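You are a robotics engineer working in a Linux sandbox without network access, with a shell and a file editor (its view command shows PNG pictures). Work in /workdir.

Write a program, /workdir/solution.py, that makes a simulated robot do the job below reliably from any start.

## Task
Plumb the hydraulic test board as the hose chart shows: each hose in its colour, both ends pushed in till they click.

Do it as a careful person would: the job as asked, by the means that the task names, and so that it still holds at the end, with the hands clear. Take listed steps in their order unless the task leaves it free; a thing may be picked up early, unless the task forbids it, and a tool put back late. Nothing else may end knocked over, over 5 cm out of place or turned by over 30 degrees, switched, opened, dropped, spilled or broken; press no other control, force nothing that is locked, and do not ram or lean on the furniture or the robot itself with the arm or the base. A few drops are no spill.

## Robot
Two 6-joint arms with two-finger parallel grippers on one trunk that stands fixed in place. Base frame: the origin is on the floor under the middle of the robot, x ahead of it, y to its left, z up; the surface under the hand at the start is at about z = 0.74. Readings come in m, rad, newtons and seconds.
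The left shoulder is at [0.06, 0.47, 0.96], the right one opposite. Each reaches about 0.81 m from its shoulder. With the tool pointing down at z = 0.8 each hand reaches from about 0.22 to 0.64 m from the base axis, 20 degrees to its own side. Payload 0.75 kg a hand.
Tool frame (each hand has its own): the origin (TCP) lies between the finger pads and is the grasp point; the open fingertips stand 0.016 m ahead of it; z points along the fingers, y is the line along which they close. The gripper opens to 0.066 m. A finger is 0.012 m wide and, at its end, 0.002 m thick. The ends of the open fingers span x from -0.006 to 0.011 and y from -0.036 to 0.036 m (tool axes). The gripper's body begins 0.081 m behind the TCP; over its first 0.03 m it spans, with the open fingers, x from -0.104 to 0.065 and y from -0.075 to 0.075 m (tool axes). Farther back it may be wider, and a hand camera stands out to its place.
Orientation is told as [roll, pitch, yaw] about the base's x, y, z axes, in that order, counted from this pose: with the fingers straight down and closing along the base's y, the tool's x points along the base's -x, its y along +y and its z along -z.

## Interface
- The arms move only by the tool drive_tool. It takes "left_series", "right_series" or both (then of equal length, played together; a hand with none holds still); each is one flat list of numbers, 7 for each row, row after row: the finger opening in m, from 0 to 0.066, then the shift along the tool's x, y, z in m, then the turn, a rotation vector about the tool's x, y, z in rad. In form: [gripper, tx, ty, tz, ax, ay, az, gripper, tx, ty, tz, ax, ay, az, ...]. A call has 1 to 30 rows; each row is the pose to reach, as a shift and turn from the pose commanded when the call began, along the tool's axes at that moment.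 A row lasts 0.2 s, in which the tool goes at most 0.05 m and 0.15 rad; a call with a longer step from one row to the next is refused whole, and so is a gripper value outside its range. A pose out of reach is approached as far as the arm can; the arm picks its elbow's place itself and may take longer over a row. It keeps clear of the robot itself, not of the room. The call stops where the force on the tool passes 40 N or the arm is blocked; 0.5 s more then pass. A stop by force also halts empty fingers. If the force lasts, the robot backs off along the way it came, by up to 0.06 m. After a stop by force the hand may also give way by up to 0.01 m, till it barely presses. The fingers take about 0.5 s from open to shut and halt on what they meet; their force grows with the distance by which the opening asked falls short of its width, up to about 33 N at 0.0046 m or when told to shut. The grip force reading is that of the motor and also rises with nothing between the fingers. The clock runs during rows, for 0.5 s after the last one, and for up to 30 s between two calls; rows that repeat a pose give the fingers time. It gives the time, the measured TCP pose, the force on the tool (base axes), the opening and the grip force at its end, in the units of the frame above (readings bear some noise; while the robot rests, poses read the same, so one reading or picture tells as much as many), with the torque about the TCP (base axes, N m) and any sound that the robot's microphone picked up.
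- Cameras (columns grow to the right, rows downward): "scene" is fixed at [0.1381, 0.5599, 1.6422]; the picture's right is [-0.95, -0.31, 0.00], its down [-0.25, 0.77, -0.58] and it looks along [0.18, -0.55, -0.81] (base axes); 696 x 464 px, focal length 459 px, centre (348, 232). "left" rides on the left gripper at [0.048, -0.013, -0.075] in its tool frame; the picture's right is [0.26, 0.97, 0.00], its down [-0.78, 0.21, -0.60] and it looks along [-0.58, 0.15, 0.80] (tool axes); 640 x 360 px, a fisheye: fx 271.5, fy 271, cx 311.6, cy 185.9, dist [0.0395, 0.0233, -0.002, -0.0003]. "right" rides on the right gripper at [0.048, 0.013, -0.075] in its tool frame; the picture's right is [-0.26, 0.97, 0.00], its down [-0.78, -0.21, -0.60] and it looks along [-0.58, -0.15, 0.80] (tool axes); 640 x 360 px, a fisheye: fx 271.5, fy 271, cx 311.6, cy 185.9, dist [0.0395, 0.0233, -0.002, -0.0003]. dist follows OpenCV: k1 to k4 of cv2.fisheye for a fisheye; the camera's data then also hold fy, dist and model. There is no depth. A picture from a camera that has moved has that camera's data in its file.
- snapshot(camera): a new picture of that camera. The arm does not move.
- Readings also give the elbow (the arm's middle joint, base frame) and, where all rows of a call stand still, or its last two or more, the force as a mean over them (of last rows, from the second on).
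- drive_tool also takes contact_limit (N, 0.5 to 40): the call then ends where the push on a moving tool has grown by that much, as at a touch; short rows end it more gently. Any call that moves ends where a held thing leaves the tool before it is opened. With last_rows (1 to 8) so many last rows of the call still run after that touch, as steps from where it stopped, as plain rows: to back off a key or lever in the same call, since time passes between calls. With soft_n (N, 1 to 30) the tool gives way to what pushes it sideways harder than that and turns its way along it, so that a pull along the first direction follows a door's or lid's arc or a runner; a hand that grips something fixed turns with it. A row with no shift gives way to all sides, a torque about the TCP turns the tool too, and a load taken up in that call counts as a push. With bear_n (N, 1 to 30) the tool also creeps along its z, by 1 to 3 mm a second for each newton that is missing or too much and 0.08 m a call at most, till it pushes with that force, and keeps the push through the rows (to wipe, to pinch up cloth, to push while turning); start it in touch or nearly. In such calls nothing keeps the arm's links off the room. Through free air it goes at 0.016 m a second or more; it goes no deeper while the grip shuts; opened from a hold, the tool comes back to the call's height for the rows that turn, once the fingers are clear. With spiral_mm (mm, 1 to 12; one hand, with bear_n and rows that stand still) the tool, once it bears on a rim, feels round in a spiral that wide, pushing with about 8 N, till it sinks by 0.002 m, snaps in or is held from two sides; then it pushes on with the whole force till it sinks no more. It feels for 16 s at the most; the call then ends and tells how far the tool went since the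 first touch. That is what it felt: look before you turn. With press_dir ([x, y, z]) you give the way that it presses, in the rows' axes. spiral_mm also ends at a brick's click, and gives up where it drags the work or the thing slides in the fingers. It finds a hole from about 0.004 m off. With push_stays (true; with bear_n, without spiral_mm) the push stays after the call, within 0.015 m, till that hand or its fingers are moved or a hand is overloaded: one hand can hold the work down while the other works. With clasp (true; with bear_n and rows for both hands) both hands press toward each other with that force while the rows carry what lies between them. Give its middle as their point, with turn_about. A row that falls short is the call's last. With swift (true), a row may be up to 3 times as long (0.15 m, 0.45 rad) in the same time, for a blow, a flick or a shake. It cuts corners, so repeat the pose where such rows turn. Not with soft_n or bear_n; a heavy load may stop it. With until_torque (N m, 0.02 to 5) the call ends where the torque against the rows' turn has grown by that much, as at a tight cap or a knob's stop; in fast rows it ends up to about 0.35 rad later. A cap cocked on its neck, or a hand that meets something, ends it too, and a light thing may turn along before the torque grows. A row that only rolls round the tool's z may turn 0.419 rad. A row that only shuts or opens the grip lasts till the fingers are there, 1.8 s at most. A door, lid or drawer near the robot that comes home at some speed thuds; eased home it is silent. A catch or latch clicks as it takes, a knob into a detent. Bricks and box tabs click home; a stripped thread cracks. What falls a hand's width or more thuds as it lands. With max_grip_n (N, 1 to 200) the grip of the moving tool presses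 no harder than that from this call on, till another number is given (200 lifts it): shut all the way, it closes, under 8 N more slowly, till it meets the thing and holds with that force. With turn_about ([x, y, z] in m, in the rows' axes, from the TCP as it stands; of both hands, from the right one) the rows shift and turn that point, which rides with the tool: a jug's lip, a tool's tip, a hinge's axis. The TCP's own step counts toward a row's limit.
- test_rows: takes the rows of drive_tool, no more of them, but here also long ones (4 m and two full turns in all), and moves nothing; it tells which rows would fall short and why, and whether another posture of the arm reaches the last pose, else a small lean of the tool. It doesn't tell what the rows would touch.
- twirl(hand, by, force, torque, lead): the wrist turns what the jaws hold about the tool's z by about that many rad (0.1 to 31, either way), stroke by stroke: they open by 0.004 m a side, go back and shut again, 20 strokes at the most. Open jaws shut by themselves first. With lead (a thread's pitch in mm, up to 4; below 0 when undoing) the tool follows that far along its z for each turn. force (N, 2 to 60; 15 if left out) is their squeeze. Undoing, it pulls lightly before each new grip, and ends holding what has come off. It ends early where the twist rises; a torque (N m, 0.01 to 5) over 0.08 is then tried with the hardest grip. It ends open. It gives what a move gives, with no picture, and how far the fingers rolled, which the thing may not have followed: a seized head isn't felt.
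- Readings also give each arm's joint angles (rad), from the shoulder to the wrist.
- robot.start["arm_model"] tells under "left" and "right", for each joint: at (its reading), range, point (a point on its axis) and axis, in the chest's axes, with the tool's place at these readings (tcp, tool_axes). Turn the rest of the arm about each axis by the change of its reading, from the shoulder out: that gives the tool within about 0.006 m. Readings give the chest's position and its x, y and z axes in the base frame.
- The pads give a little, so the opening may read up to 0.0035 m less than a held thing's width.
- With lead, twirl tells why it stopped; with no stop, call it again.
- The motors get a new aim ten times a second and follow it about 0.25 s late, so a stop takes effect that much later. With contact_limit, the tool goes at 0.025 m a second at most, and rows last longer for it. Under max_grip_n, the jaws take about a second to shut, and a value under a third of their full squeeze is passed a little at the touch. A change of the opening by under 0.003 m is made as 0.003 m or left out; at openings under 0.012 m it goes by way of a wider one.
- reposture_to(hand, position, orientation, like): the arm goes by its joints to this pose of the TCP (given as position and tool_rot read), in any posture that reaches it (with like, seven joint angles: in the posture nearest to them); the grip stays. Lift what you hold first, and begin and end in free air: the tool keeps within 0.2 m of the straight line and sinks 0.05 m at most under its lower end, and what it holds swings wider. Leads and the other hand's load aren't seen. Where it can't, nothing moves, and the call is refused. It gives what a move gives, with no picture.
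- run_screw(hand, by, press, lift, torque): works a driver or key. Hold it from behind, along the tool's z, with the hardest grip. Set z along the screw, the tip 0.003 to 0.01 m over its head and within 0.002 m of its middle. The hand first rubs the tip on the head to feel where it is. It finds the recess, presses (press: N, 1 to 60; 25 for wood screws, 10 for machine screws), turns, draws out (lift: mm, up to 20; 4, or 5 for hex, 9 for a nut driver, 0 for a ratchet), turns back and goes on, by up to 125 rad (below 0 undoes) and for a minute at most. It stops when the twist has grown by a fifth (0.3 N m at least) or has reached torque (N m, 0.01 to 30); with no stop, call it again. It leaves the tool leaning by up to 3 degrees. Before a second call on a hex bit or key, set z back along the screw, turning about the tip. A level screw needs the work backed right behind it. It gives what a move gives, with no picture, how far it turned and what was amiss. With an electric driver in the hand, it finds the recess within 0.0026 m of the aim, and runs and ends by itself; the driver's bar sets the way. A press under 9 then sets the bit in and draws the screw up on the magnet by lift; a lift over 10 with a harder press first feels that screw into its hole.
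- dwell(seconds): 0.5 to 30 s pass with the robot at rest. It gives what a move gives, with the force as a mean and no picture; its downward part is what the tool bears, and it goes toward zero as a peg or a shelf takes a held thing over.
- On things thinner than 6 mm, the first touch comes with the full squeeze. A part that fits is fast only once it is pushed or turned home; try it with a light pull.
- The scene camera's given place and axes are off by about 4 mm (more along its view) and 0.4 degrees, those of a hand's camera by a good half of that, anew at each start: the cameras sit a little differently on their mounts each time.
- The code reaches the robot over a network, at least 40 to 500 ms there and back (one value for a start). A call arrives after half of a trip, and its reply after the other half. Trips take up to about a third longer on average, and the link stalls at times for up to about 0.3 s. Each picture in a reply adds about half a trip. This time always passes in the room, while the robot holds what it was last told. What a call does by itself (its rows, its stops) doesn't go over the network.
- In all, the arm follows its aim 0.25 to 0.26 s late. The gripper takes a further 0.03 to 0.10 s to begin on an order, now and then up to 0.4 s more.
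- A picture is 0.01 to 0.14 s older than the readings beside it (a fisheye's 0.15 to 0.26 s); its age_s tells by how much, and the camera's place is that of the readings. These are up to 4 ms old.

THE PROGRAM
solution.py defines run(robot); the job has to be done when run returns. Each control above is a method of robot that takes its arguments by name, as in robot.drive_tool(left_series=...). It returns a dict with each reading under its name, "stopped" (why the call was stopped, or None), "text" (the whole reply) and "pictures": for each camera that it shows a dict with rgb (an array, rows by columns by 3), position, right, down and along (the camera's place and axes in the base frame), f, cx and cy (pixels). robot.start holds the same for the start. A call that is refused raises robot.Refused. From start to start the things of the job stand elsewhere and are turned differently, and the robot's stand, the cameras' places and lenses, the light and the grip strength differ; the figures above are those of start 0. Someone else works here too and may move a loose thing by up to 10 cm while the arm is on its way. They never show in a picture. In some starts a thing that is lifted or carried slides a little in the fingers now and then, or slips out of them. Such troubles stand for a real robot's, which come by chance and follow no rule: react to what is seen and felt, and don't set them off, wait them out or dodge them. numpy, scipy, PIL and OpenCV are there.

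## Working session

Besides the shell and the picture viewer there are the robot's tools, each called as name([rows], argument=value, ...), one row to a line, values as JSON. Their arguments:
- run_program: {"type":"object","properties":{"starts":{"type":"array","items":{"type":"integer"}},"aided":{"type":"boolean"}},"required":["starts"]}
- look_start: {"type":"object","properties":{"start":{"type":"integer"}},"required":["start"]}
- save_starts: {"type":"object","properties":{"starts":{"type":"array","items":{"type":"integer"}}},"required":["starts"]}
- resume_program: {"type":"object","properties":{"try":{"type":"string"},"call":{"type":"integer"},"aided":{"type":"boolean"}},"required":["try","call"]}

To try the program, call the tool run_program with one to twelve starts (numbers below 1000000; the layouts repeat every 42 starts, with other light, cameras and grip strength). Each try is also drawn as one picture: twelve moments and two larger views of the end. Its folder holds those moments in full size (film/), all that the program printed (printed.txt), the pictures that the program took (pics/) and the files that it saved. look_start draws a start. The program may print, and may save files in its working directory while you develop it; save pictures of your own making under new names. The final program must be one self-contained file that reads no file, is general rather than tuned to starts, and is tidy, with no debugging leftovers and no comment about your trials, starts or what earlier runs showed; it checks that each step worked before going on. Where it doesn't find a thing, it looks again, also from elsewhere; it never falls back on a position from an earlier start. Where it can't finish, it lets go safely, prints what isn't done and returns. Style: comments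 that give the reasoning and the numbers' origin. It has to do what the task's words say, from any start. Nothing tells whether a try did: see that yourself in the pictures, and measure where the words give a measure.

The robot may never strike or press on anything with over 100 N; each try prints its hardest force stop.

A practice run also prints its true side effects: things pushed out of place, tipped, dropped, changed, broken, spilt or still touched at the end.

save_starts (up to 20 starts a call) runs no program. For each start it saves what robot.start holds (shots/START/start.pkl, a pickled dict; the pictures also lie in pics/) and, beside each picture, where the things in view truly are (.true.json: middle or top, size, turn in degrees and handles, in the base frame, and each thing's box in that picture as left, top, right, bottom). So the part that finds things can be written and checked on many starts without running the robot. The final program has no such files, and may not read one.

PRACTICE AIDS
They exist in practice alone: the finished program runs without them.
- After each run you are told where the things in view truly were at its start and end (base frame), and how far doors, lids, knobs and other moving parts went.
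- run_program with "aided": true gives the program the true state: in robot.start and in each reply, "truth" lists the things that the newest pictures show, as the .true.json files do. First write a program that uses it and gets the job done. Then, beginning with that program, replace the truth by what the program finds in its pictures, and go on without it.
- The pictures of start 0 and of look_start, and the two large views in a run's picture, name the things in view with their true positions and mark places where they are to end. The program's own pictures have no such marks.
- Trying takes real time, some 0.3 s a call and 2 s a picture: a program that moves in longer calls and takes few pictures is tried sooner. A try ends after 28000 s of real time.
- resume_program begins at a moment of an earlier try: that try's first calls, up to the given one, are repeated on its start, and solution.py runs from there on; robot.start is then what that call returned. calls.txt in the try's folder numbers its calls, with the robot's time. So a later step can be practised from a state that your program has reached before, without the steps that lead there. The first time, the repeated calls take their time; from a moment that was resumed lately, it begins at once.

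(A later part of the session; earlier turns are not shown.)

```bash
cd /workdir; cat src/70_hand.py
```

```text
# ------------------------------------------------------------------ one hand's skills
# A plug lies level and goes in upright.  Pinched with the fingers at 52 degrees to it, the hand
# clears the table at the pick by its one camera, and the board at the port by the other.

FIRM_ANGLE, FIRM_BACK = 52 * DEG, 0.0235    # the grip for plugging: angle, distance from the tip
PINCH = np.array([0.0, 0, 0.0137])          # where a plug's axis crosses the pads, tool frame
STRADDLE, NARROW = 0.024, 0.017             # openings that leave 6 and 2.5 mm on each side of a plug
WINDOW = np.array([0.024, 0, 0.016])        # the camera sees freely past this point by the fingertips
GOOD_SCORE = 0.58
LYING_Z = 0.0061                            # height of a plug's axis when it lies on a flat of its collar
COLOURS = sorted({colour for colour, _, _ in CHART})
TETHERED = (0, 0.92)                          # heights for a plug whose other end is in a port


def frames(z, x):
    """Right-handed axes with this z, and x as near the given one as can be."""
    z, x = np.broadcast_arrays(unit(z), np.asarray(x, float))
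    x = unit(x - dot(x, z)[..., None] * z)
    return np.stack([x, np.cross(z, x), z], -1)


def dipping(direction, dip):
    return np.cos(dip)[..., None] * heading(direction) + np.sin(dip)[..., None] * DOWN


def level(v):
    return unit(v * np.array([1, 1, 0]) + [1e-9, 0, 0])


def grasp_poses(plug, back, angle, roll, flip, deeper):
    """Tool poses that pinch a plug `back` from its tip.  `angle` lies between fingers and plug,
    `roll` tips the hand sideways from overhead, and `flip` puts the camera on the hose's side."""
    rolled = frames(plug.axis, UP + [1e-3, 0, 0]) @ about(2, roll)
    axes = rolled @ about(1, -angle) @ about(2, np.pi * flip)
    return plug.tip - back[:, None] * plug.axis - deeper[:, None] * rolled[..., 0] - axes @ PINCH, axes


def holding(held, tips, axes, toward):
    """Tool poses that put the held plug's tip at `tips`, pointing along `axes`, with the fingers
    pointing as near `toward` as that leaves them."""
    tool = frames(axes, toward) @ frames(held.axis, np.array([0, 0, 1.0])).T
    return tips - tool @ held.tip, tool


def downward(axes, roll):
    """The way down across each axis, turned about it by `roll`."""
    return (frames(axes, DOWN) @ about(2, roll))[..., 0]


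def options(*choices):
    """All combinations of (value, cost) choices: one array of values for each, and the summed cost."""
    table = np.array(list(itertools.product(*choices)), float)
    return (*table[:, :, 0].T, table[:, :, 1].sum(1))


def both_ways(*choices):
    return [(sign * degrees * DEG, cost) for degrees, cost in choices for sign in ((1, -1) if degrees else (1,))]


def clearance(points, others):
    """Level distance from each point to the nearest of the others."""
    return np.min(norm((points[..., None, :] - others)[..., :2]), -1, initial=1.0)


def hose_shows(view, points):
    pixels = view.project(points)
    return np.max([view.read(view.colour(c), pixels) for c in COLOURS], 0) * view.read(view.free, pixels) > 0.5


class Hand:
    def __init__(self, arm, room):
        self.arm, self.room, self.board = arm, room, room.board
        self.held, self.colour = None, None     # the plug in the fingers, in the tool frame
        self.firm = False                       # whether that is the grip for plugging
        self.hoses = self.lumps = np.zeros((0, 3))      # what lies on this hand's side of the table

    def spot(self, x, outward, z=TABLE_Z):
        """A point of the board frame, with y counted toward this hand's side."""
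        return self.board.to_base(np.stack(np.broadcast_arrays(x, outward * self.arm.outward, z), -1))

    def go_home(self):
        self.room.travel(self.arm, self.arm.home, self.held)

    def shift(self, by, pace=0.012, **more):
        position, axes = self.arm.pose
        return self.arm.move(self.arm.posture(position + by, axes), pace=pace, **more)

    def shifted(self, posture, by):
        _, _, position, axes = chain(self.arm.shoulder, posture)
        return nearest_posture(self.arm.shoulder, position + by, axes, posture)

    def carried(self):
        """The held plug in the base frame."""
        position, axes = self.arm.pose
        return Plug(position + axes @ self.held.tip, axes @ self.held.axis, 1, self.held.roll)

    # -------------------------------------------------------------- finding

    def view(self, target, sight, distance, like=None, along=None):
        """A picture of `target` along about this line of sight, or None if there is no room.
        The gap between the fingers can be laid `along` a direction from the target."""
        spin, tip, tilt, far, cost = options(
            [(a, 0 if along is None else 3 * abs(a)) for a in np.arange(-6, 6) * 30 * DEG],
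            both_ways((0, 0), (20, 0.6), (40, 1.5)), both_ways((0, 0), (20, 0.6), (40, 1.5)),
            [(distance, 0), (distance + 0.06, 0.7)])
        camera = self.arm.mount[0]
        ray = unit(WINDOW - camera)
        axes = (frames(sight, [1, 0, 0] if along is None else -along) @ about(0, tip) @ about(1, tilt)
                @ about(2, spin) @ frames(ray, [1, 0, 0]).T)
        positions = target - dot(axes, (camera + far[:, None] * ray)[:, None])
        _, posture = self.room.best(self.arm, positions, axes, cost, like)
        if posture is None:
            return None
        self.room.travel(self.arm, posture, opening=OPEN, rest=SETTLE)
        return self.arm.look()

    def survey(self):
        """Look over this side of the table and note where hoses and their thicker plugs lie."""
        view = self.view(self.spot(-0.015, 0.28), DOWN, 0.29, self.arm.home, heading(self.board.place[2]))
        if view:
            grid = self.spot(*np.meshgrid(np.arange(-0.09, 0.3, 0.002), np.arange(0.18, 0.38, 0.002)), TABLE_Z + 0.004)
            shows = hose_shows(view, grid)
            self.hoses = grid[shows][::2]
            self.lumps = grid[cv2.erode(shows.astype(np.uint8), np.ones((4, 4), np.uint8), borderValue=0) > 0]
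        return view

    def sunk(self, tips, axes):
        """Penalty for plugs that would reach into the board or the table."""
        points = np.stack([tips, tips - NIPPLE_END * axes, tips - BODY_END * axes])
        depth = np.array([[0.001], [0.004], [0.004]]) - (points[..., 2] - self.room.ground(points))
        return 0.3 * ramp(depth.max(0), 0, 0.01)

    def lying(self, tips, axes):
        """Penalty for plugs that don't lie flat on the table."""
        return ((tips[:, 2] - TABLE_Z - LYING_Z) / 0.025) ** 2 + (axes[:, 2] / 0.6) ** 2

    def loose(self, points):
        """Which points are over the table and apart from every plug that is home."""
        seated = np.reshape([self.board.port(name) for name in self.room.seated], (-1, 3))
        x, y, _ = self.board.from_base(points).T
        return (np.abs(y) < 0.5) & (x > -0.15) & (x < 0.4) & ((clearance(points, seated) > 0.014) | (points[:, 2] < 0.77))

    def plugs_in(self, views, colour, allowed=None, flat=False):
        def passes(points):
            return self.loose(points) & (allowed(points) if allowed else True)

        levels, dips = ([0.746], [0]) if flat else ([0.746, 0.758, 0.772, 0.786, 0.8], [0, 0.45, 0.9])
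        plugs = find_plugs(views, colour, levels, dips, passes, self.lying if flat else self.sunk)
        return [p for p in plugs if passes(p.middle[None])[0]]

    def close_look(self, colour, plug, like):
        """Two near pictures from either side of the plug, and its pose from both."""
        along = level(plug.axis)
        sight = unit(DOWN + 0.15 * along)
        views = [self.view(plug.middle, turn(side * 0.33 * along) @ sight, 0.14, like) for side in (-1, 1)]
        views = [v for v in views if v]
        if not views:
            return None, []
        near = refine_plug(views, colour, plug, 0.004, 0.15, self.sunk, rounds=16)
        if near.score < GOOD_SCORE + 0.08:
            near = max([near, *self.plugs_in(views, colour, lambda p: norm(p - plug.middle) < 0.04)],
                       key=lambda p: p.score)
        log('  close look', show(near), tell(self.arm, colour, near))  # dev
        return (near if near.score > GOOD_SCORE else None), views

    def crowded(self, views, plug, opening):
        """Whether another hose runs alongside where the fingers would sweep it up with the plug."""
        if plug.at(FIRM_BACK)[2] > TABLE_Z + 0.012 or self.room.ground(plug.middle) > TABLE_Z:
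            return False
        back, aside = np.meshgrid(np.linspace(0.016, 0.034, 7), np.linspace(0.0082, opening / 2 + 0.0015, 5))
        across = np.cross(UP, level(plug.axis))
        for side in (-across, across):
            points = (plug.at(back[..., None]) + aside[..., None] * side) * [1, 1, 0] + (TABLE_Z + 0.003) * UP
            view = max(views, key=lambda v: (v.position - plug.middle) @ side)
            if hose_shows(view, points).any(0).mean() > 0.5:
                return True
        return False

    # -------------------------------------------------------------- picking

    def grasp_for(self, plug, firm, views=()):
        """The best grasp as (posture, opening, whether it serves for plugging, its values), or None."""
        rolls = both_ways((0, 0), (15, 0.3), (30, 0.6), (45, 1.2), (60, 1.8))
        choices = [[(FIRM_BACK, 0)], [(FIRM_ANGLE, 0), (57 * DEG, 1)], rolls, [(0, 0)]] if firm else [
            [(FIRM_BACK, 0), (0.03, 0.4), (0.042, 1.5), (0.055, 2.5)],
            [(a * DEG, cost) for a, cost in ((52, 0), (70, 0), (90, 0), (110, 0.1), (128, 0.3), (35, 0.5))],
            rolls, [(0, 0), (1, 0.1)]]
        *values, cost = options(*choices, [(0.004, 0), (0.002, 0.2), (0, 0.4)])
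        # The fingertips may just touch what the plug lies on, even if it seems to lie a little low.
        body = plug.at(FIRM_BACK)
        low = min(0, body[2] - self.room.ground(body) - LYING_Z) - 0.001
        ways = [(opening, low) for opening in (STRADDLE, NARROW) if not (views and self.crowded(views, plug, opening))]
        if len(ways) < 2: log('  crowded', len(ways))  # dev
        if not firm:
            # Fingertips that stay 3 mm up pass over a hose, and still get the plug's widest line.
            ways += [(STRADDLE, low + 0.004), (STRADDLE, low)]
        for opening, room in ways:
            index, posture = self.room.best(self.arm, *grasp_poses(plug, *values), cost,
                                            opening=opening, finger_room=room)
            if posture is not None:
                return posture, opening, firm, [v[index:index + 1] for v in values]
        return self.grasp_for(plug, False, views) if firm else None

    def pick(self, colour, plug, firm):
        """Take hold of a plug that was seen about there, for plugging if `firm` and if it can be."""
        arm = self.arm
        grasp = self.grasp_for(plug, firm)
        plug, views = self.close_look(colour, plug, grasp[0] if grasp else None)
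        trailing, self.room.trailing = self.room.trailing, None     # the fingers go round this hose
        try:
            grasp = plug and self.grasp_for(plug, firm, views)
            return bool(grasp) and self.take(colour, plug, views, *grasp)
        finally:
            self.room.trailing = None if self.held else trailing

    def take(self, colour, plug, views, posture, opening, firm, values):
        arm = self.arm
        fingers = chain(arm.shoulder, posture)[3][:, 1]
        above = unit(UP - fingers[2] * fingers)             # the fingers straddle the plug all this way
        self.room.travel(arm, self.shifted(posture, 0.025 * above), opening=opening, rest=SETTLE)
        views.append(arm.look())
        plug = refine_plug(views, colour, plug, 0.0012, 0.04, self.sunk)
        now = plug_scores(views[-1:], colour, plug.tip[None], plug.axis[None], plug.roll, 0.001)[0]
        log('  above', show(plug), 'now %.2f' % now, 'firm' if firm else 'LOOSE', (np.ravel(values) * [1000, 57.3, 57.3, 1, 1000]).round(), opening, posture.round(2))  # dev
        if now < 0.45:                                      # it is no longer where it was
            return False
        position, axes = (v[0] for v in grasp_poses(plug, *values))
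        arm.move(arm.posture(position, axes), pace=0.006, rest=SETTLE)
        miss = position - arm.pose[0]
        if norm(miss[:2]) > 0.002 or not -0.004 < miss[2] < 0.002:
            arm.move(arm.posture(position + 0.012 * above, axes), pace=0.012, rest=0, learn=False)
            arm.move(arm.posture(position + miss * [0.7, 0.7, 0.4], axes), pace=0.005, rest=SETTLE, learn=False)
        views.append(arm.look())
        plug = refine_plug(views, colour, plug, 0.001, 0.03, self.sunk)
        position, axes = views[-1].tool
        arm.grip(0)
        # The pads draw the plug onto their middle plane.
        self.held = Plug((plug.tip - position) @ axes * [1, 0, 1], plug.axis @ axes * [1, 0, 1], roll=plug.roll)
        self.colour, self.firm = colour, firm and self.holds_firmly()
        log('  picked', show(plug), tell(arm, colour, plug), 'miss', (miss * 1000).round(1), inhand(self.held), 'y %.1f' % ((plug.at(0.023) - position) @ axes[:, 1] * 1000), 'w', arm.width)  # dev
        if not 0.001 < arm.width < 0.0135:                  # nothing, or a hose along with the plug
            self.let_go(above)
            return False
        self.lumps = self.lumps[norm(self.lumps - plug.middle) > 0.025]
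        self.shift(0.03 * above, rest=0)
        return self.still_held()

    def holds_firmly(self):
        """Whether the pads are well over the plug's body, which reads 0.0105 across its flats."""
        back, deeper, _ = (self.held.tip - PINCH) @ frames(self.held.axis, [1, 0, 0])[:, [2, 0, 1]]
        return self.arm.width > 0.0095 and 0.017 < back < 0.0305 and deeper > -0.0025

    def still_held(self):
        if self.arm.width < 0.001:
            log('LOST')  # dev
            self.held = None
        return self.held is not None

    def let_go(self, away):
        self.arm.grip(STRADDLE)
        self.held = None
        self.shift(0.035 * away, rest=0)

    # -------------------------------------------------------------- carrying and laying down

    def dangle(self, over, pointing, heights=(0, 1.1)):
        """Lift the held end till the other hangs just above `over`.  That end hangs 0.2 m lower,
        and from 0.13 m behind a level plug to 0.06 m behind an upright one."""
        swing, dip, roll, short, cost = options(
            both_ways((0, 0), (20, 0.3), (40, 0.8), (70, 2)), [(d * DEG, cost) for d, cost in ((0, 2), (20, 0), (45, 0), (65, 0))],
            both_ways((0, 0), (25, 0.3), (50, 0.8)), [(0, 0), (0.04, 1.5), (0.08, 3), (0.14, 5)])
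        direction = azimuth(pointing) + swing
        axes = dipping(direction, dip)
        tips = over + heading(direction) * (0.13 - 0.045 * dip + short)[:, None] + 0.215 * UP
        _, posture = self.room.best(self.arm, *holding(self.held, tips, axes, downward(axes, roll)), cost,
                                    opening=STRADDLE)
        if posture is None: log('NO DANGLE')  # dev
        if posture is not None:
            self.room.travel(self.arm, posture, self.held, heights, pace=0.025, rest=2)
            log('  dangle', show(self.carried()), posture.round(2))  # dev
        return self.still_held()

    def place_for(self, middles, directions, cost):
        """The posture that lays the held plug down at the best of these places, and that plug."""
        which, roll, extra = options(list(enumerate(cost)), both_ways((0, 0), (15, 0.3), (30, 0.8), (45, 1.5)))
        axes, middles = heading(directions[which.astype(int)]), middles[which.astype(int)]
        tips = middles * [1, 1, 0] + np.outer(self.room.ground(middles) + LYING_Z, UP) + axes * PLUG_LENGTH / 2
        positions, tools = holding(self.held, tips, axes, downward(axes, roll))
        for lift in (0.001, 0.004, 0.008, 0.016):
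            index, posture = self.room.best(self.arm, positions + lift * UP, tools, extra,
                                            opening=STRADDLE, finger_room=0)
            if posture is not None:
                return posture, Plug(tips[index], axes[index], 1)
        return None, None

    def lay(self, middles, directions, cost, tethered=False, heights=(0, 1.1)):
        """Lay the held plug down, the hose in line behind it.  Gives the plug as it should lie."""
        posture, plug = self.place_for(middles, directions, cost)
        if posture is None:
            log('NO PLACE')  # dev
            return None
        if not tethered:
            tail = plug.middle - 0.3 * plug.axis            # a little too far, so that it is drawn straight
            if not self.dangle(tail * [1, 1, 0] + self.room.ground(tail) * UP, plug.axis, heights):
                return None
        self.room.travel(self.arm, self.shifted(posture, 0.03 * UP), self.held, TETHERED, pace=0.025, rest=0)
        self.arm.move(posture, pace=0.008)
        if not self.still_held():
            return None
        self.let_go(UP)
        log('  laid', show(plug), posture.round(2))  # dev
        self.lumps = np.r_[self.lumps, plug.at(np.linspace(0.01, 0.03, 3)[:, None])]
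        return plug

    def park(self, heights=(0, 1.1)):
        """Lay a free hose on this side like the others: plug toward the robot, in a clear place,
        as far out as the table allows, where loose ends won't land on it."""
        x, y, swing, cost = options([(x, 8 * x) for x in np.arange(-0.03, 0.09, 0.02)],
                                    [(y, 12 * (0.36 - y)) for y in np.arange(0.22, 0.365, 0.02)], [(0, 0)])
        middles, direction = self.spot(x, y), self.board.place[2] + np.pi + swing
        lane = middles[:, None] - heading(direction)[:, None] * np.arange(0.03, 0.16, 0.015)[:, None]
        cost += (4 * ramp(clearance(middles, self.hoses), 0.028, 0.01) + 4 * ramp(clearance(middles, self.lumps), 0.045, 0.02)
                 + 1.5 * ramp(clearance(lane, self.lumps).min(1), 0.025, 0.01))
        return self.lay(middles, direction, cost, heights=heights)

    def landings(self, name, reach):
        """Places, directions and costs for the loose end of a hose that is in this port.  Hoses on
        the table run across it, which does no harm; other plugs and the board's blocks do."""
        directions = self.board.place[2] + self.arm.outward * np.arange(60, 110, 4) * DEG
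        middles = self.board.port(name) * [1, 1, 0] + reach * heading(directions) + (TABLE_Z + LYING_Z) * UP
        local = self.board.from_base(middles)
        return middles, directions, (
            3 * ramp(clearance(middles, self.lumps), 0.045, 0.015) + 8 * np.abs(local[:, 0] - 0.02)
            + 2 * ramp(block_distance(local, BOARD_BLOCKS[2:]), 0.04, 0) + 3 * ramp(local[:, 0], -0.02, -0.06))

    def put_aside(self, anchor):
        """Lay the held plug where it can be taken afresh; `anchor` is the port of its other end."""
        plug = self.lay(*self.landings(anchor, 0.21), tethered=True) if anchor else self.park()
        if self.held:
            self.set_down()
        return plug

    def set_down(self):
        """Lower the held plug to whatever is under it, as far as there is room, and let go."""
        path = [self.shifted(self.arm.q, drop * DOWN) for drop in np.arange(0, 0.3, 0.005)]
        fingers, body, _ = self.room.gaps(self.arm, np.nan_to_num(path), STRADDLE, self.held)
        clear = np.cumprod(np.isfinite(path).all(1) & (np.minimum(fingers, body) > 0.004))
        if clear.sum() > 1:
            self.arm.move(path[clear.sum() - 1], pace=0.02)
        self.let_go(UP)

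    # -------------------------------------------------------------- plugging

    def port_posture(self, name, other_end):
        """The posture with the held plug home in this port.  The hand leans over its own side,
        and the hose, which runs to `other_end`, should pass beside the hand's broad rail."""
        arm, port = self.arm, self.board.port(name)
        directions = -arm.outward * np.arange(0, 135, 5) * DEG
        positions, axes = holding(self.held, port + SEAT_DEPTH * DOWN, DOWN, heading(directions))
        # With the wrist stretched, small steps of the tool take large ones of its joints.
        stretched = ramp(np.nan_to_num(inverse(arm.shoulder, positions, axes)[:, 0, 4]), 0.4, 0.15)
        over_hand = ramp(np.arccos(-heading(directions) @ level(other_end - port)), 80 * DEG, 35 * DEG)
        like = inverse(arm.shoulder, self.spot(0, 0.1, 0.8), leaning(-arm.outward * 45 * DEG, FIRM_ANGLE))[0]
        return self.room.best(arm, positions, axes, 3 * stretched + 2 * over_hand, like,
                              opening=STRADDLE, finger_room=0.001)[1]

    def check_hold(self, view):
        """Follow a plug that has slid in the fingers.  Tells if it can still be pushed."""
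        slides = np.linspace(-0.012, 0.012, 49)
        tips = self.held.tip + slides[:, None] * self.held.axis
        position, tool = view.tool
        scores = plug_scores([view], self.colour, position + tips @ tool.T,
                             np.tile(tool @ self.held.axis, (len(tips), 1)), 0.26, 0.0008)
        k = int(scores.argmax())
        log('  hold: slide %.1f score %.2f w %.4f' % (slides[k] * 1000, scores[k], self.arm.width), tell(self.arm, self.colour, self.carried()))  # dev
        if abs(slides[k]) > 0.001:
            self.held = Plug(tips[k], self.held.axis)
        return self.holds_firmly()

    def port_in(self, view, name):
        """Where the port is by the rings near it in this picture, trusting the calibration to 1 mm."""
        ports, port = self.board.to_base(PORT_POINTS), self.board.port(name)
        ports = ports[norm(ports - port) < 0.09]
        indices, pixels = measure_rings(view, ports, 0.006)

        def residuals(x):
            return np.r_[(view.project(ports[indices] + x) - pixels).ravel(), x / 0.001]

        shift = robust_fit(residuals, np.zeros(3), rounds=2, scale=3)
        log('  rings', len(indices), (shift * 1000).round(1))  # dev
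        return port + shift

    def upright(self, tip, toward, like):
        """The posture that holds the plug upright with its tip at this point."""
        return nearest_posture(self.arm.shoulder, *holding(self.held, tip, DOWN, toward), like)

    def give(self):
        """How far each joint yields to a newton that pushes the held plug's tip up."""
        lever = self.arm.pose[1] @ self.held.tip
        return jacobian(self.arm.shoulder, self.arm.q).T @ np.r_[DOWN, np.cross(lever, DOWN)] / STIFFNESS

    def tap(self, point, toward):
        """Feel for the bore at this point.  A hand that veers on the rim under load tips the plug
        in the fingers.  So the tip comes down with hardly any force, and then the shoulder alone
        presses, with 10 N, while the joints beyond are aimed at the middle of their friction."""
        arm = self.arm
        lifted = self.carried().tip * [1, 1, 0] + (point[2] + 0.008) * UP
        tips = [lifted] * int(lifted[2] > self.carried().tip[2]) + [
            point + h * UP for h in (0.012, 0.012, 0.007, 0.003, 0, -0.002, -0.002)]
        aims = arm.aims([self.upright(tip, toward, arm.q) for tip in tips])
        eased = aims[-1] - arm.friction * arm.way * [0, 0, 1, 1, 1, 1]
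        arm.send(np.r_[aims, [eased + self.give() * [0, load, *[0.8 * load] * 4] for load in (3, 6, 10, 10)]])
        return self.carried().tip

    def push(self, rows, toward):
        """Move the tip through rows of (point, newtons that it may meet).  Each joint is sent ahead
        by what it will yield under that load, or the hand would veer off and tip the plug over."""
        arm = self.arm
        path = [self.upright(point, toward, arm.q) for point, _ in rows]
        arm.send(arm.aims(path) + np.outer([load for _, load in rows], self.give()))

    def push_home(self, port, toward):
        """From the mouth of the bore.  A plug that is askew jams, so then the hand rocks it."""
        tip, snaps = self.carried().tip, self.arm.sounds.count("snap")
        home = np.r_[tip[:2], port[2] - SEAT_DEPTH]
        self.push([(tip + share * (home - tip), load) for share, load in ((0.3, 12), (0.7, 17), (1, 22), (1, 22))], toward)
        self.note('push', port, toward)  # dev
        for way in (toward, np.cross(UP, toward)):
            if self.arm.sounds.count("snap") == snaps:
                self.push([(home + mm / 1000 * way, 22) for mm in (-1.5, -3, -3, -1.5, 0, 1.5, 3, 3, 1.5, 0)], toward)
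                self.note('rock', port, toward)  # dev

    def note(self, tag, port, toward):  # dev
        d = (self.carried().tip - port) * 1000; log('  %-6s tip %.1f %.1f %.1f' % (tag, d @ toward, d @ np.cross(UP, toward), d[2]), self.arm.force)  # dev

    def plug_in(self, name, other_end, heights):
        """Put the held plug into a port.  True once it has clicked and the fingers are off it."""
        arm = self.arm
        posture = self.port_posture(name, other_end)
        if posture is None:
            log('NO PORT POSTURE')  # dev
            return False
        toward = level(chain(arm.shoulder, posture)[3][:, 2])
        log('  port', name, 'az %.0f' % (azimuth(toward) / DEG), posture.round(2))  # dev
        port, snaps = self.board.port(name), arm.sounds.count("snap")
        self.room.travel(arm, self.upright(port + 0.045 * UP, toward, posture), self.held, heights, pace=0.025, rest=0)
        for _ in range(3):
            arm.move(self.upright(port + 0.02 * UP, toward, posture), pace=0.012, rest=SETTLE)
            view = arm.look()
            if not (self.still_held() and self.check_hold(view)):
                break
            port = self.port_in(view, name)
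            rim = self.find_bore(port, toward)
            if rim and arm.sounds.count("snap") == snaps:
                self.push_home(np.r_[port[:2], rim], toward)
            if arm.sounds.count("snap") > snaps:
                arm.relax()
                self.room.seated[name] = self.colour
                self.let_go(-arm.pose[1][:, 2])
                return True
            self.shift(0.015 * UP, pace=0.005, rest=0, learn=False)
            if not rim:
                break
        return False

    def find_bore(self, port, toward):
        """Tap round the port till the tip sinks in, and give the rim's level as felt, or None.
        The first tap is meant for the rim: the tip's height is known to 1 mm only, and it sinks
        by no more than 2 to 4 mm before it meets the catch.  Each tap lands about 1 mm off its
        aim, so it is the landings that count as tried."""
        across = np.cross(UP, toward)
        points = port + np.array(SEARCH) / 1000 @ [toward, across]
        landings, lead, aim = np.zeros((0, 3)), np.zeros(3), port + 0.0052 * across
        for _ in range(15):
            tip = self.tap(aim + lead, toward)
            self.note('tap', port, toward)  # dev
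            landings = np.r_[landings, [tip]]
            rim = landings[:, 2].max()
            if tip[2] < rim - SUNK:
                return rim
            untried = points[clearance(points, landings[landings[:, 2] > rim - SUNK]) > 0.0013]
            if not len(untried) or abs(rim - port[2]) > 0.005:
                break
            lead += (aim - tip) * [0.3, 0.3, 0]
            aim = np.r_[untried[0, :2], rim]
        return None


SUNK = 0.0013
# Where to try for the bore, along and across the fingers (mm).  Its funnel is good for 2 mm, and
# the plug's place in the fingers is least sure along the camera's line of sight.
SEARCH = [(0, 0), (2.3, 0), (-2.3, 0), (0, -2.3), (0, 2.3), (4.6, 0), (-4.6, 0),
          (2.6, 2.4), (-2.6, -2.4), (2.6, -2.4), (-2.6, 2.4), (6.9, 0), (-6.9, 0)]
```

```bash
cd /workdir; cat src/10_geometry.py src/20_board.py src/30_view.py
```

```text
import copy
import itertools

import cv2
import numpy as np
from scipy.spatial.transform import Rotation
from scipy.special import erf

UP = np.array([0.0, 0.0, 1.0])
DOWN = -UP
DEG = np.pi / 180


def unit(v):
    v = np.asarray(v, float)
    return v / (np.linalg.norm(v, axis=-1, keepdims=True) + 1e-12)


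def norm(v):
    return np.linalg.norm(v, axis=-1)


def dot(a, b):
    return np.sum(a * b, axis=-1)


def turn(vector):
    """Rotation matrix of a rotation vector."""
    return cv2.Rodrigues(np.asarray(vector, float))[0]


def turn_vector(matrix):
    return Rotation.from_matrix(matrix).as_rotvec()


def about(axis, angle):
    """Rotation matrices about x (0), y (1) or z (2), for one angle or an array of them."""
    angle = np.asarray(angle, float)
    m = np.zeros(angle.shape + (3, 3))
    i, j = (axis + 1) % 3, (axis + 2) % 3
    m[..., axis, axis] = 1
    m[..., i, i] = m[..., j, j] = np.cos(angle)
    m[..., j, i] = np.sin(angle)
    m[..., i, j] = -m[..., j, i]
    return m


def heading(angle):
    angle = np.asarray(angle, float)
    return np.stack([np.cos(angle), np.sin(angle), 0 * angle], -1)


def azimuth(v):
    return np.arctan2(v[..., 1], v[..., 0])


def leaning(direction, lean):
    """Tool axes that point `lean` off the vertical toward azimuth `direction`, camera side low."""
    return about(2, direction) @ about(1, -lean) @ TOOL_DOWN


def robust_fit(residuals, x, rounds=4, scale=1.5):
    """Gauss-Newton with Cauchy weights; residuals come in units of their own scatter."""
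    x = np.array(x, float)
    for _ in range(rounds):
        r = residuals(x)
        jac = np.stack([(residuals(x + 1e-6 * e) - r) / 1e-6 for e in np.eye(len(x))], 1)
        step = np.linalg.lstsq(jac, -r, rcond=None)[0] if np.median(np.abs(r)) > 3 * scale else 0 * x
        for _ in range(4):
            w = 1 / (1 + ((r + jac @ step) / scale) ** 2)
            step = -np.linalg.solve(jac.T @ (jac * w[:, None]) + 1e-6 * np.eye(len(x)), jac.T @ (w * r))
        x += step
    return x


# ------------------------------------------------------------------ arm kinematics
# Link sizes and joint ranges are those of robot.start["arm_model"].  The wrist's three axes
# meet in a point, so the inverse is in closed form.  Joints here: yaw, shoulder, elbow,
# forearm roll, wrist pitch, tool roll, counted in the right arm's sense for both arms.

TOOL_DOWN = np.diag([-1.0, 1.0, -1.0])
TOOL_IN_WRIST = np.array([[0.0, 0, 1], [0, 1, 0], [-1, 0, 0]])
UPPER_ARM, UPPER_ARM_KINK = np.hypot(0.06, 0.3), np.arctan2(0.06, 0.3)
FOREARM, HAND = 0.3, 0.1997
JOINT_MIN = np.array([-3.054, -1.815, 0.035, -3.054, -1.833, -3.054])
JOINT_MAX = np.array([3.054, 1.222, 3.107, 3.054, 2.199, 3.054])


def spare_range(q):
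    """How far each joint is from its limits.  The elbow is straight at UPPER_ARM_KINK, and the
    arm is hard to steer near there."""
    return np.minimum(q - JOINT_MIN - [0, 0, UPPER_ARM_KINK + 0.15, 0, 0, 0], JOINT_MAX - q)


def chain(shoulder, q):
    """Elbow, wrist, TCP and tool axes for joint angles q (..., 6)."""
    q = np.asarray(q, float)
    yaw = about(2, q[..., 0])
    elbow = shoulder + UPPER_ARM * (yaw @ about(1, q[..., 1] + UPPER_ARM_KINK))[..., 2]
    fore = yaw @ about(1, q[..., 1] + q[..., 2] - np.pi / 2)
    wrist = elbow + FOREARM * fore[..., 0]
    axes = fore @ about(0, q[..., 3]) @ about(1, q[..., 4]) @ about(0, q[..., 5]) @ TOOL_IN_WRIST
    return elbow, wrist, wrist + HAND * axes[..., 2], axes


def inverse(shoulder, position, axes):
    """Both wrist postures (..., 2, 6) for a tool pose, elbow up; NaN where it is out of reach."""
    w = position - HAND * axes[..., 2] - shoulder
    out, far = np.hypot(w[..., 0], w[..., 1]), norm(w)
    with np.errstate(invalid="ignore"):
        upper = np.arctan2(out, w[..., 2]) - np.arccos(
            (UPPER_ARM ** 2 + far ** 2 - FOREARM ** 2) / (2 * UPPER_ARM * far))
    fore = np.arctan2(out - UPPER_ARM * np.sin(upper), w[..., 2] - UPPER_ARM * np.cos(upper))
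    yaw, lift = azimuth(w), upper - UPPER_ARM_KINK
    m = np.swapaxes(about(2, yaw) @ about(1, fore - np.pi / 2), -1, -2) @ axes @ TOOL_IN_WRIST.T
    pitch = np.arccos(np.clip(m[..., 0, 0], -1, 1))
    return np.stack([np.stack([yaw, lift, fore - lift, np.arctan2(s * m[..., 1, 0], -s * m[..., 2, 0]),
                               s * pitch, np.arctan2(s * m[..., 0, 1], s * m[..., 0, 2])], -1)
                     for s in (1, -1)], -2)


def nearest_posture(shoulder, position, axes, like):
    """The posture for one pose that continues from `like` (angles may run past +-pi)."""
    both = like + (inverse(shoulder, position, axes) - like + np.pi) % (2 * np.pi) - np.pi
    return both[np.argmin(np.nan_to_num(np.abs(both - like).sum(-1), nan=99))]


def jacobian(shoulder, q):
    """TCP velocity (rows 0-2) and spin (rows 3-5) for unit speed of each joint."""
    elbow, wrist, tcp, axes = chain(shoulder, q)
    yaw = about(2, q[0])
    rolled = yaw @ about(1, q[1] + q[2] - np.pi / 2) @ about(0, q[3])
    hinges = np.array([UP, yaw[:, 1], yaw[:, 1], rolled[:, 0], rolled[:, 1], axes[:, 2]])
    return np.r_[np.cross(hinges, tcp - np.array([shoulder, shoulder, elbow, wrist, wrist, wrist])).T, hinges.T]


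# ------------------------------------------------------------------ the job
# Board frame: origin under the middle of the manifold's row of ports, x away from the robot,
# y along the row, z as in the base frame.  The sizes are the board's own, measured from
# calibrated hand-camera pictures; where the board stands is found anew in each run.

TABLE_Z, PLATE_Z, PORT_Z = 0.74, 0.748, 0.78
PORTS = {name: (0.0, 0.038 * (3.5 - i)) for i, name in enumerate("PT123456")}
PORTS.update({"pump": (0.110, 0.130), "tank": (0.180, 0.105),
              "boom base": (0.085, 0.035), "boom rod": (0.155, 0.035),
              "stick base": (0.085, -0.045), "stick rod": (0.155, -0.045),
              "bucket base": (0.085, -0.125), "bucket rod": (0.155, -0.125)})
PORT_NAMES = list(PORTS)
PORT_POINTS = np.array([(*xy, PORT_Z) for xy in PORTS.values()])
RING_INNER, RING_OUTER = 0.0045, 0.0075     # the brass ring round each port

# The hose chart, from left to right.
CHART = [("red", "P", "pump"), ("blue", "T", "tank"),
         ("yellow", "1", "boom base"), ("yellow", "2", "boom rod"),
         ("green", "3", "stick base"), ("green", "4", "stick rod"),
         ("white", "5", "bucket base"), ("white", "6", "bucket rod")]

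# A plug, by distance back from its tip: steel nipple, brass hexagon collar, coloured
# hexagon body, taper.  The hexagons' radii are to their corners.
NIPPLE_END, COLLAR_END, BODY_END, PLUG_LENGTH = 0.009, 0.014, 0.0305, 0.036
NIPPLE_R, COLLAR_R, BODY_R, HOSE_R = 0.0025, 0.007, 0.0063, 0.002
HOSE_LENGTH = 0.257                         # between the two plugs


class Board:
    def __init__(self):
        self.place = np.array([0.34, 0.0, 0.0])     # x, y, yaw; a first guess of where to look

    def to_base(self, points, place=None):
        x, y, yaw = self.place if place is None else place
        return np.asarray(points, float) @ about(2, yaw).T + [x, y, 0]

    def from_base(self, points):
        x, y, yaw = self.place
        return (np.asarray(points, float) - [x, y, 0]) @ about(2, yaw)

    def port(self, name):
        return self.to_base((*PORTS[name], PORT_Z))


# ------------------------------------------------------------------ pictures

def ramp(x, zero, one):
    return np.clip((x - zero) / (one - zero), 0, 1)


class View:
    """One hand-camera picture and the place it was taken from."""

    def __init__(self, picture):
        self.rgb = np.asarray(picture["rgb"])
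        self.position = np.array(picture["position"], float)
        u, _, vt = np.linalg.svd(np.array([picture["right"], picture["down"], picture["along"]], float).T)
        self.axes = u @ vt
        self.focal = np.array([picture["f"], picture.get("fy", picture["f"])], float)
        self.centre = np.array([picture["cx"], picture["cy"]], float)
        self.lens = [float(k) for k in picture["dist"]]
        self.free = np.ones(self.rgb.shape[:2], np.float32)     # 0 where the fingers hide the view
        self.gains = np.ones(3)
        self.maps = {}

    def placed(self, position, axes):
        other = copy.copy(self)
        other.position, other.axes = position, axes
        return other

    def stretch(self, angle):
        a, k = angle * angle, self.lens
        return 1 + a * (k[0] + a * (k[1] + a * (k[2] + a * k[3])))

    def project(self, points):
        q = ((points - self.position) @ self.axes).astype(np.result_type(points, np.float32))
        r = np.hypot(q[..., 0], q[..., 1]) + 1e-9
        angle = np.arctan2(r, q[..., 2])
        return self.centre + self.focal * q[..., :2] * (angle * self.stretch(angle) / r)[..., None]

    def rays(self, pixels):
        xy = (np.asarray(pixels, float) - self.centre) / self.focal
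        angle = bent = norm(xy) + 1e-9
        for _ in range(8):
            angle = bent / self.stretch(angle)
        return np.concatenate([xy * (np.sin(angle) / bent)[..., None], np.cos(angle)[..., None]], -1) @ self.axes.T

    def on_level(self, pixels, z):
        rays = self.rays(pixels)
        return self.position + rays * ((z - self.position[2]) / np.minimum(rays[..., 2], -1e-3))[..., None]

    def read(self, image, pixels):
        """Bilinear samples of an image at pixels of any shape; zero outside it."""
        flat = pixels.reshape(-1, 2).astype(np.float32)
        padded = np.zeros((-(-len(flat) // 512) * 512, 2), np.float32)
        padded[:len(flat)] = flat
        values = cv2.remap(image, padded.reshape(-1, 512, 2), None, cv2.INTER_LINEAR)
        return values.reshape(len(padded), -1)[:len(flat)].reshape(pixels.shape[:-1] + image.shape[2:])

    def sees(self, points):
        return self.read(self.free, self.project(points))

    def hide_fingers(self, opening, tcp, axes):
        h, w = self.free.shape
        # The lens draws a circle of about 315 px radius; the corners outside it are black.
        self.free = (np.hypot(*np.meshgrid(np.arange(w) - w / 2, np.arange(h) - h / 2)) < 312).astype(np.float32)
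        for side in (-1, 1):
            for piece in finger_pieces(opening, side):
                a, b = piece[:, None, None], piece[None, :, None]
                edges = (a + (b - a) * np.linspace(0, 1, 5)[:, None]).reshape(-1, 3)
                outline = cv2.convexHull(np.round(self.project(tcp + edges @ axes.T)).astype(np.int32))
                cv2.fillConvexPoly(self.free, outline, 0)

    def balanced(self):
        if "rgb" not in self.maps:
            self.maps["rgb"] = cv2.GaussianBlur(self.rgb.astype(np.float32), (0, 0), 0.6) * np.float32(self.gains / 255)
        return self.maps["rgb"]

    def lab(self):
        if "lab" not in self.maps:
            self.maps["lab"] = cv2.cvtColor(np.clip(self.balanced(), 0, 1), cv2.COLOR_RGB2Lab)
        return self.maps["lab"]

    def colour(self, name):
        """How well each pixel fits a material, 0 to 1.  Hue and saturation carry the decision,
        since the faces of one plug differ by a factor of three in brightness."""
        if name not in self.maps:
            hue, sat, value = cv2.split(cv2.cvtColor(self.balanced() + 0.02, cv2.COLOR_RGB2HSV))

            def near(middle, full, none):
                return ramp(np.abs((hue - middle + 180) % 360 - 180), none, full)

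            lit = ramp(value, 0.08, 0.16)
            self.maps[name] = {
                "red": lambda: near(0, 12, 24) * ramp(sat, 0.25, 0.45) * lit,
                "blue": lambda: near(224, 18, 35) * ramp(sat, 0.35, 0.55) * lit,
                "green": lambda: near(132, 25, 50) * ramp(sat, 0.22, 0.4) * lit,
                "yellow": lambda: near(48, 8, 16) * ramp(sat, 0.42, 0.62) * lit,
                "white": lambda: ramp(sat, 0.27, 0.15) * ramp(value, 0.25, 0.45),
                # A collar face that mirrors a lamp is pale and very bright.
                "brass": lambda: near(46, 16, 28) * np.maximum(
                    ramp(sat, 0.35, 0.58) * lit, ramp(value, 0.85, 0.98) * ramp(sat, 0.08, 0.2)),
                "steel": lambda: ramp(sat, 0.38, 0.2),
            }[name]().astype(np.float32)
        return self.maps[name]


def finger_pieces(opening, side):
    """Convex pieces of one finger in the tool frame, from sections (z, x from, x to, thickness)."""
    rings = [np.array([(x, side * (opening / 2 + y), z) for x in (x0, x1) for y in (0, thick)])
             for z, x0, x1, thick in FINGER_SECTIONS]
    return [np.r_[a, b] for a, b in zip(rings, rings[1:])]


FINGER_SECTIONS = [(0.0155, -0.002, 0.009, 0.002), (-0.03, -0.0095, 0.02, 0.019),
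                   (-0.04, -0.011, 0.022, 0.036), (-0.075, -0.016, 0.024, 0.042)]


# ------------------------------------------------------------------ ports

def level_patch(view, centre, half, step):
    """Brassiness of the picture, laid out on the level of the ports round `centre`."""
    if "ring" not in view.maps:
        # Green less blue is high on brass, and near zero or below on all that surrounds a port.
        g, b = view.rgb[..., 1].astype(np.float32), view.rgb[..., 2].astype(np.float32)
        view.maps["ring"] = (g - b) / (g + b + 40)
    span = step * np.arange(-half, half + 1)
    pixels = view.project(centre + np.stack([*np.meshgrid(span, span), np.zeros((len(span),) * 2)], -1))
    return view.read(view.maps["ring"], pixels), view.read(view.free, pixels)


def ring_pattern(step, blur):
    half = round((RING_OUTER + 0.0021) / step)
    r = step * np.hypot(*np.mgrid[-half:half + 1, -half:half + 1])
    return (erf((r - RING_INNER) / blur) - erf((r - RING_OUTER) / blur)).astype(np.float32) / 2, half


def find_rings(view, middle):
    """All ring-like spots on the level of the ports, best first."""
    step, half = 0.001, 330
    patch, free = level_patch(view, middle, half, step)
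    pattern, n = ring_pattern(step, 0.0014)
    fit = cv2.matchTemplate(patch, pattern, cv2.TM_CCOEFF_NORMED)
    zero_mean = pattern - pattern.mean()
    depth = cv2.matchTemplate(patch, zero_mean / (zero_mean ** 2).sum(), cv2.TM_CCORR)
    fit[(depth < 0.04) | (free[n:-n, n:-n] < 0.5)] = 0
    rows, cols = np.nonzero((fit == cv2.dilate(fit, np.ones((11, 11)))) & (fit > 0.55))
    best = np.argsort(-fit[rows, cols])[:40]
    return middle + step * np.c_[cols[best] + n - half, rows[best] + n - half, 0 * best]


def measure_rings(view, ports, reach):
    """Indices and pixels of the ports' rings that show within `reach` of where they should."""
    step = 0.0004
    pattern, n = ring_pattern(step, 0.001)
    half = n + round(reach / step)
    indices, pixels = [], []
    for k, port in enumerate(ports):
        offset = view.position - port
        # Skip rings that are under about 3 px deep in the picture.
        if offset[2] <= 0 or dot(offset, offset) / offset[2] > 0.75:
            continue
        patch, free = level_patch(view, port, half, step)
        fit = cv2.matchTemplate(patch, pattern, cv2.TM_CCOEFF_NORMED)
        i, j = np.unravel_index(fit.argmax(), fit.shape)
        if fit[i, j] < 0.72 or min(i, j) == 0 or max(i, j) == len(fit) - 1:
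            continue
        if free[i:i + 2 * n + 1, j:j + 2 * n + 1][pattern > 0.3].min() < 0.5:
            continue
        fine = [(a - c) / (2 * (a + c - 2 * b)) for a, b, c in (fit[i, j - 1:j + 2], fit[i - 1:i + 2, j])]
        indices.append(k)
        pixels.append(view.project(port + step * np.array([j + fine[0] + n - half, i + fine[1] + n - half, 0])))
    return np.array(indices, int), np.reshape(pixels, (-1, 2))


def resect(view, points, pixels):
    """The view moved so that the points fall on the pixels."""
    def moved(x):
        return view.placed(view.position + x[:3], turn(x[3:]) @ view.axes)

    def residuals(x):
        return np.r_[(moved(x).project(points) - pixels).ravel(), x[:3] / 0.1, x[3:] / 0.3]

    return moved(robust_fit(residuals, np.zeros(6), rounds=6, scale=3))


def recognise_ports(view, ports):
    """Tell which ring is which port while the camera's turn is still up to 10 degrees off.
    Any two rings taken for two ports fix a similarity; the one that explains most rings wins."""
    rings = find_rings(view, ports.mean(0))
    seen, model = rings[:, 0] + 1j * rings[:, 1], ports[:, 0] + 1j * ports[:, 1]
    guesses = []
    for a, b in itertools.combinations(range(min(len(seen), 14)), 2):
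        factor = (seen[a] - seen[b]) / (model[:, None] - model + 1e-9)
        for i, j in zip(*np.nonzero((np.abs(np.log(np.abs(factor))) < 0.3) & (np.abs(np.angle(factor)) < 0.5))):
            miss = np.abs((seen[a] + factor[i, j] * (model - model[i]))[:, None] - seen)
            guesses.append((np.exp(-(miss.min(1) / 0.008) ** 2).sum(), miss.argmin(1), miss.min(1) < 0.012))
    best = np.zeros(0, int), np.zeros((0, 2))
    for _, ring_of, matched in sorted(guesses, key=lambda g: -g[0])[:5]:
        indices, pixels, trial = np.nonzero(matched)[0], view.project(rings[ring_of[matched]]), view
        for reach in (0.008, 0.003):
            if len(indices) >= 4:
                trial = resect(trial, ports[indices], pixels)
                indices, pixels = measure_rings(trial, ports, reach)
        # The manifold's ports alone are evenly spaced and could be miscounted by one.
        if len(indices) > len(best[0]) and (indices >= 8).sum() >= 2:
            best = indices, pixels
    return best
```

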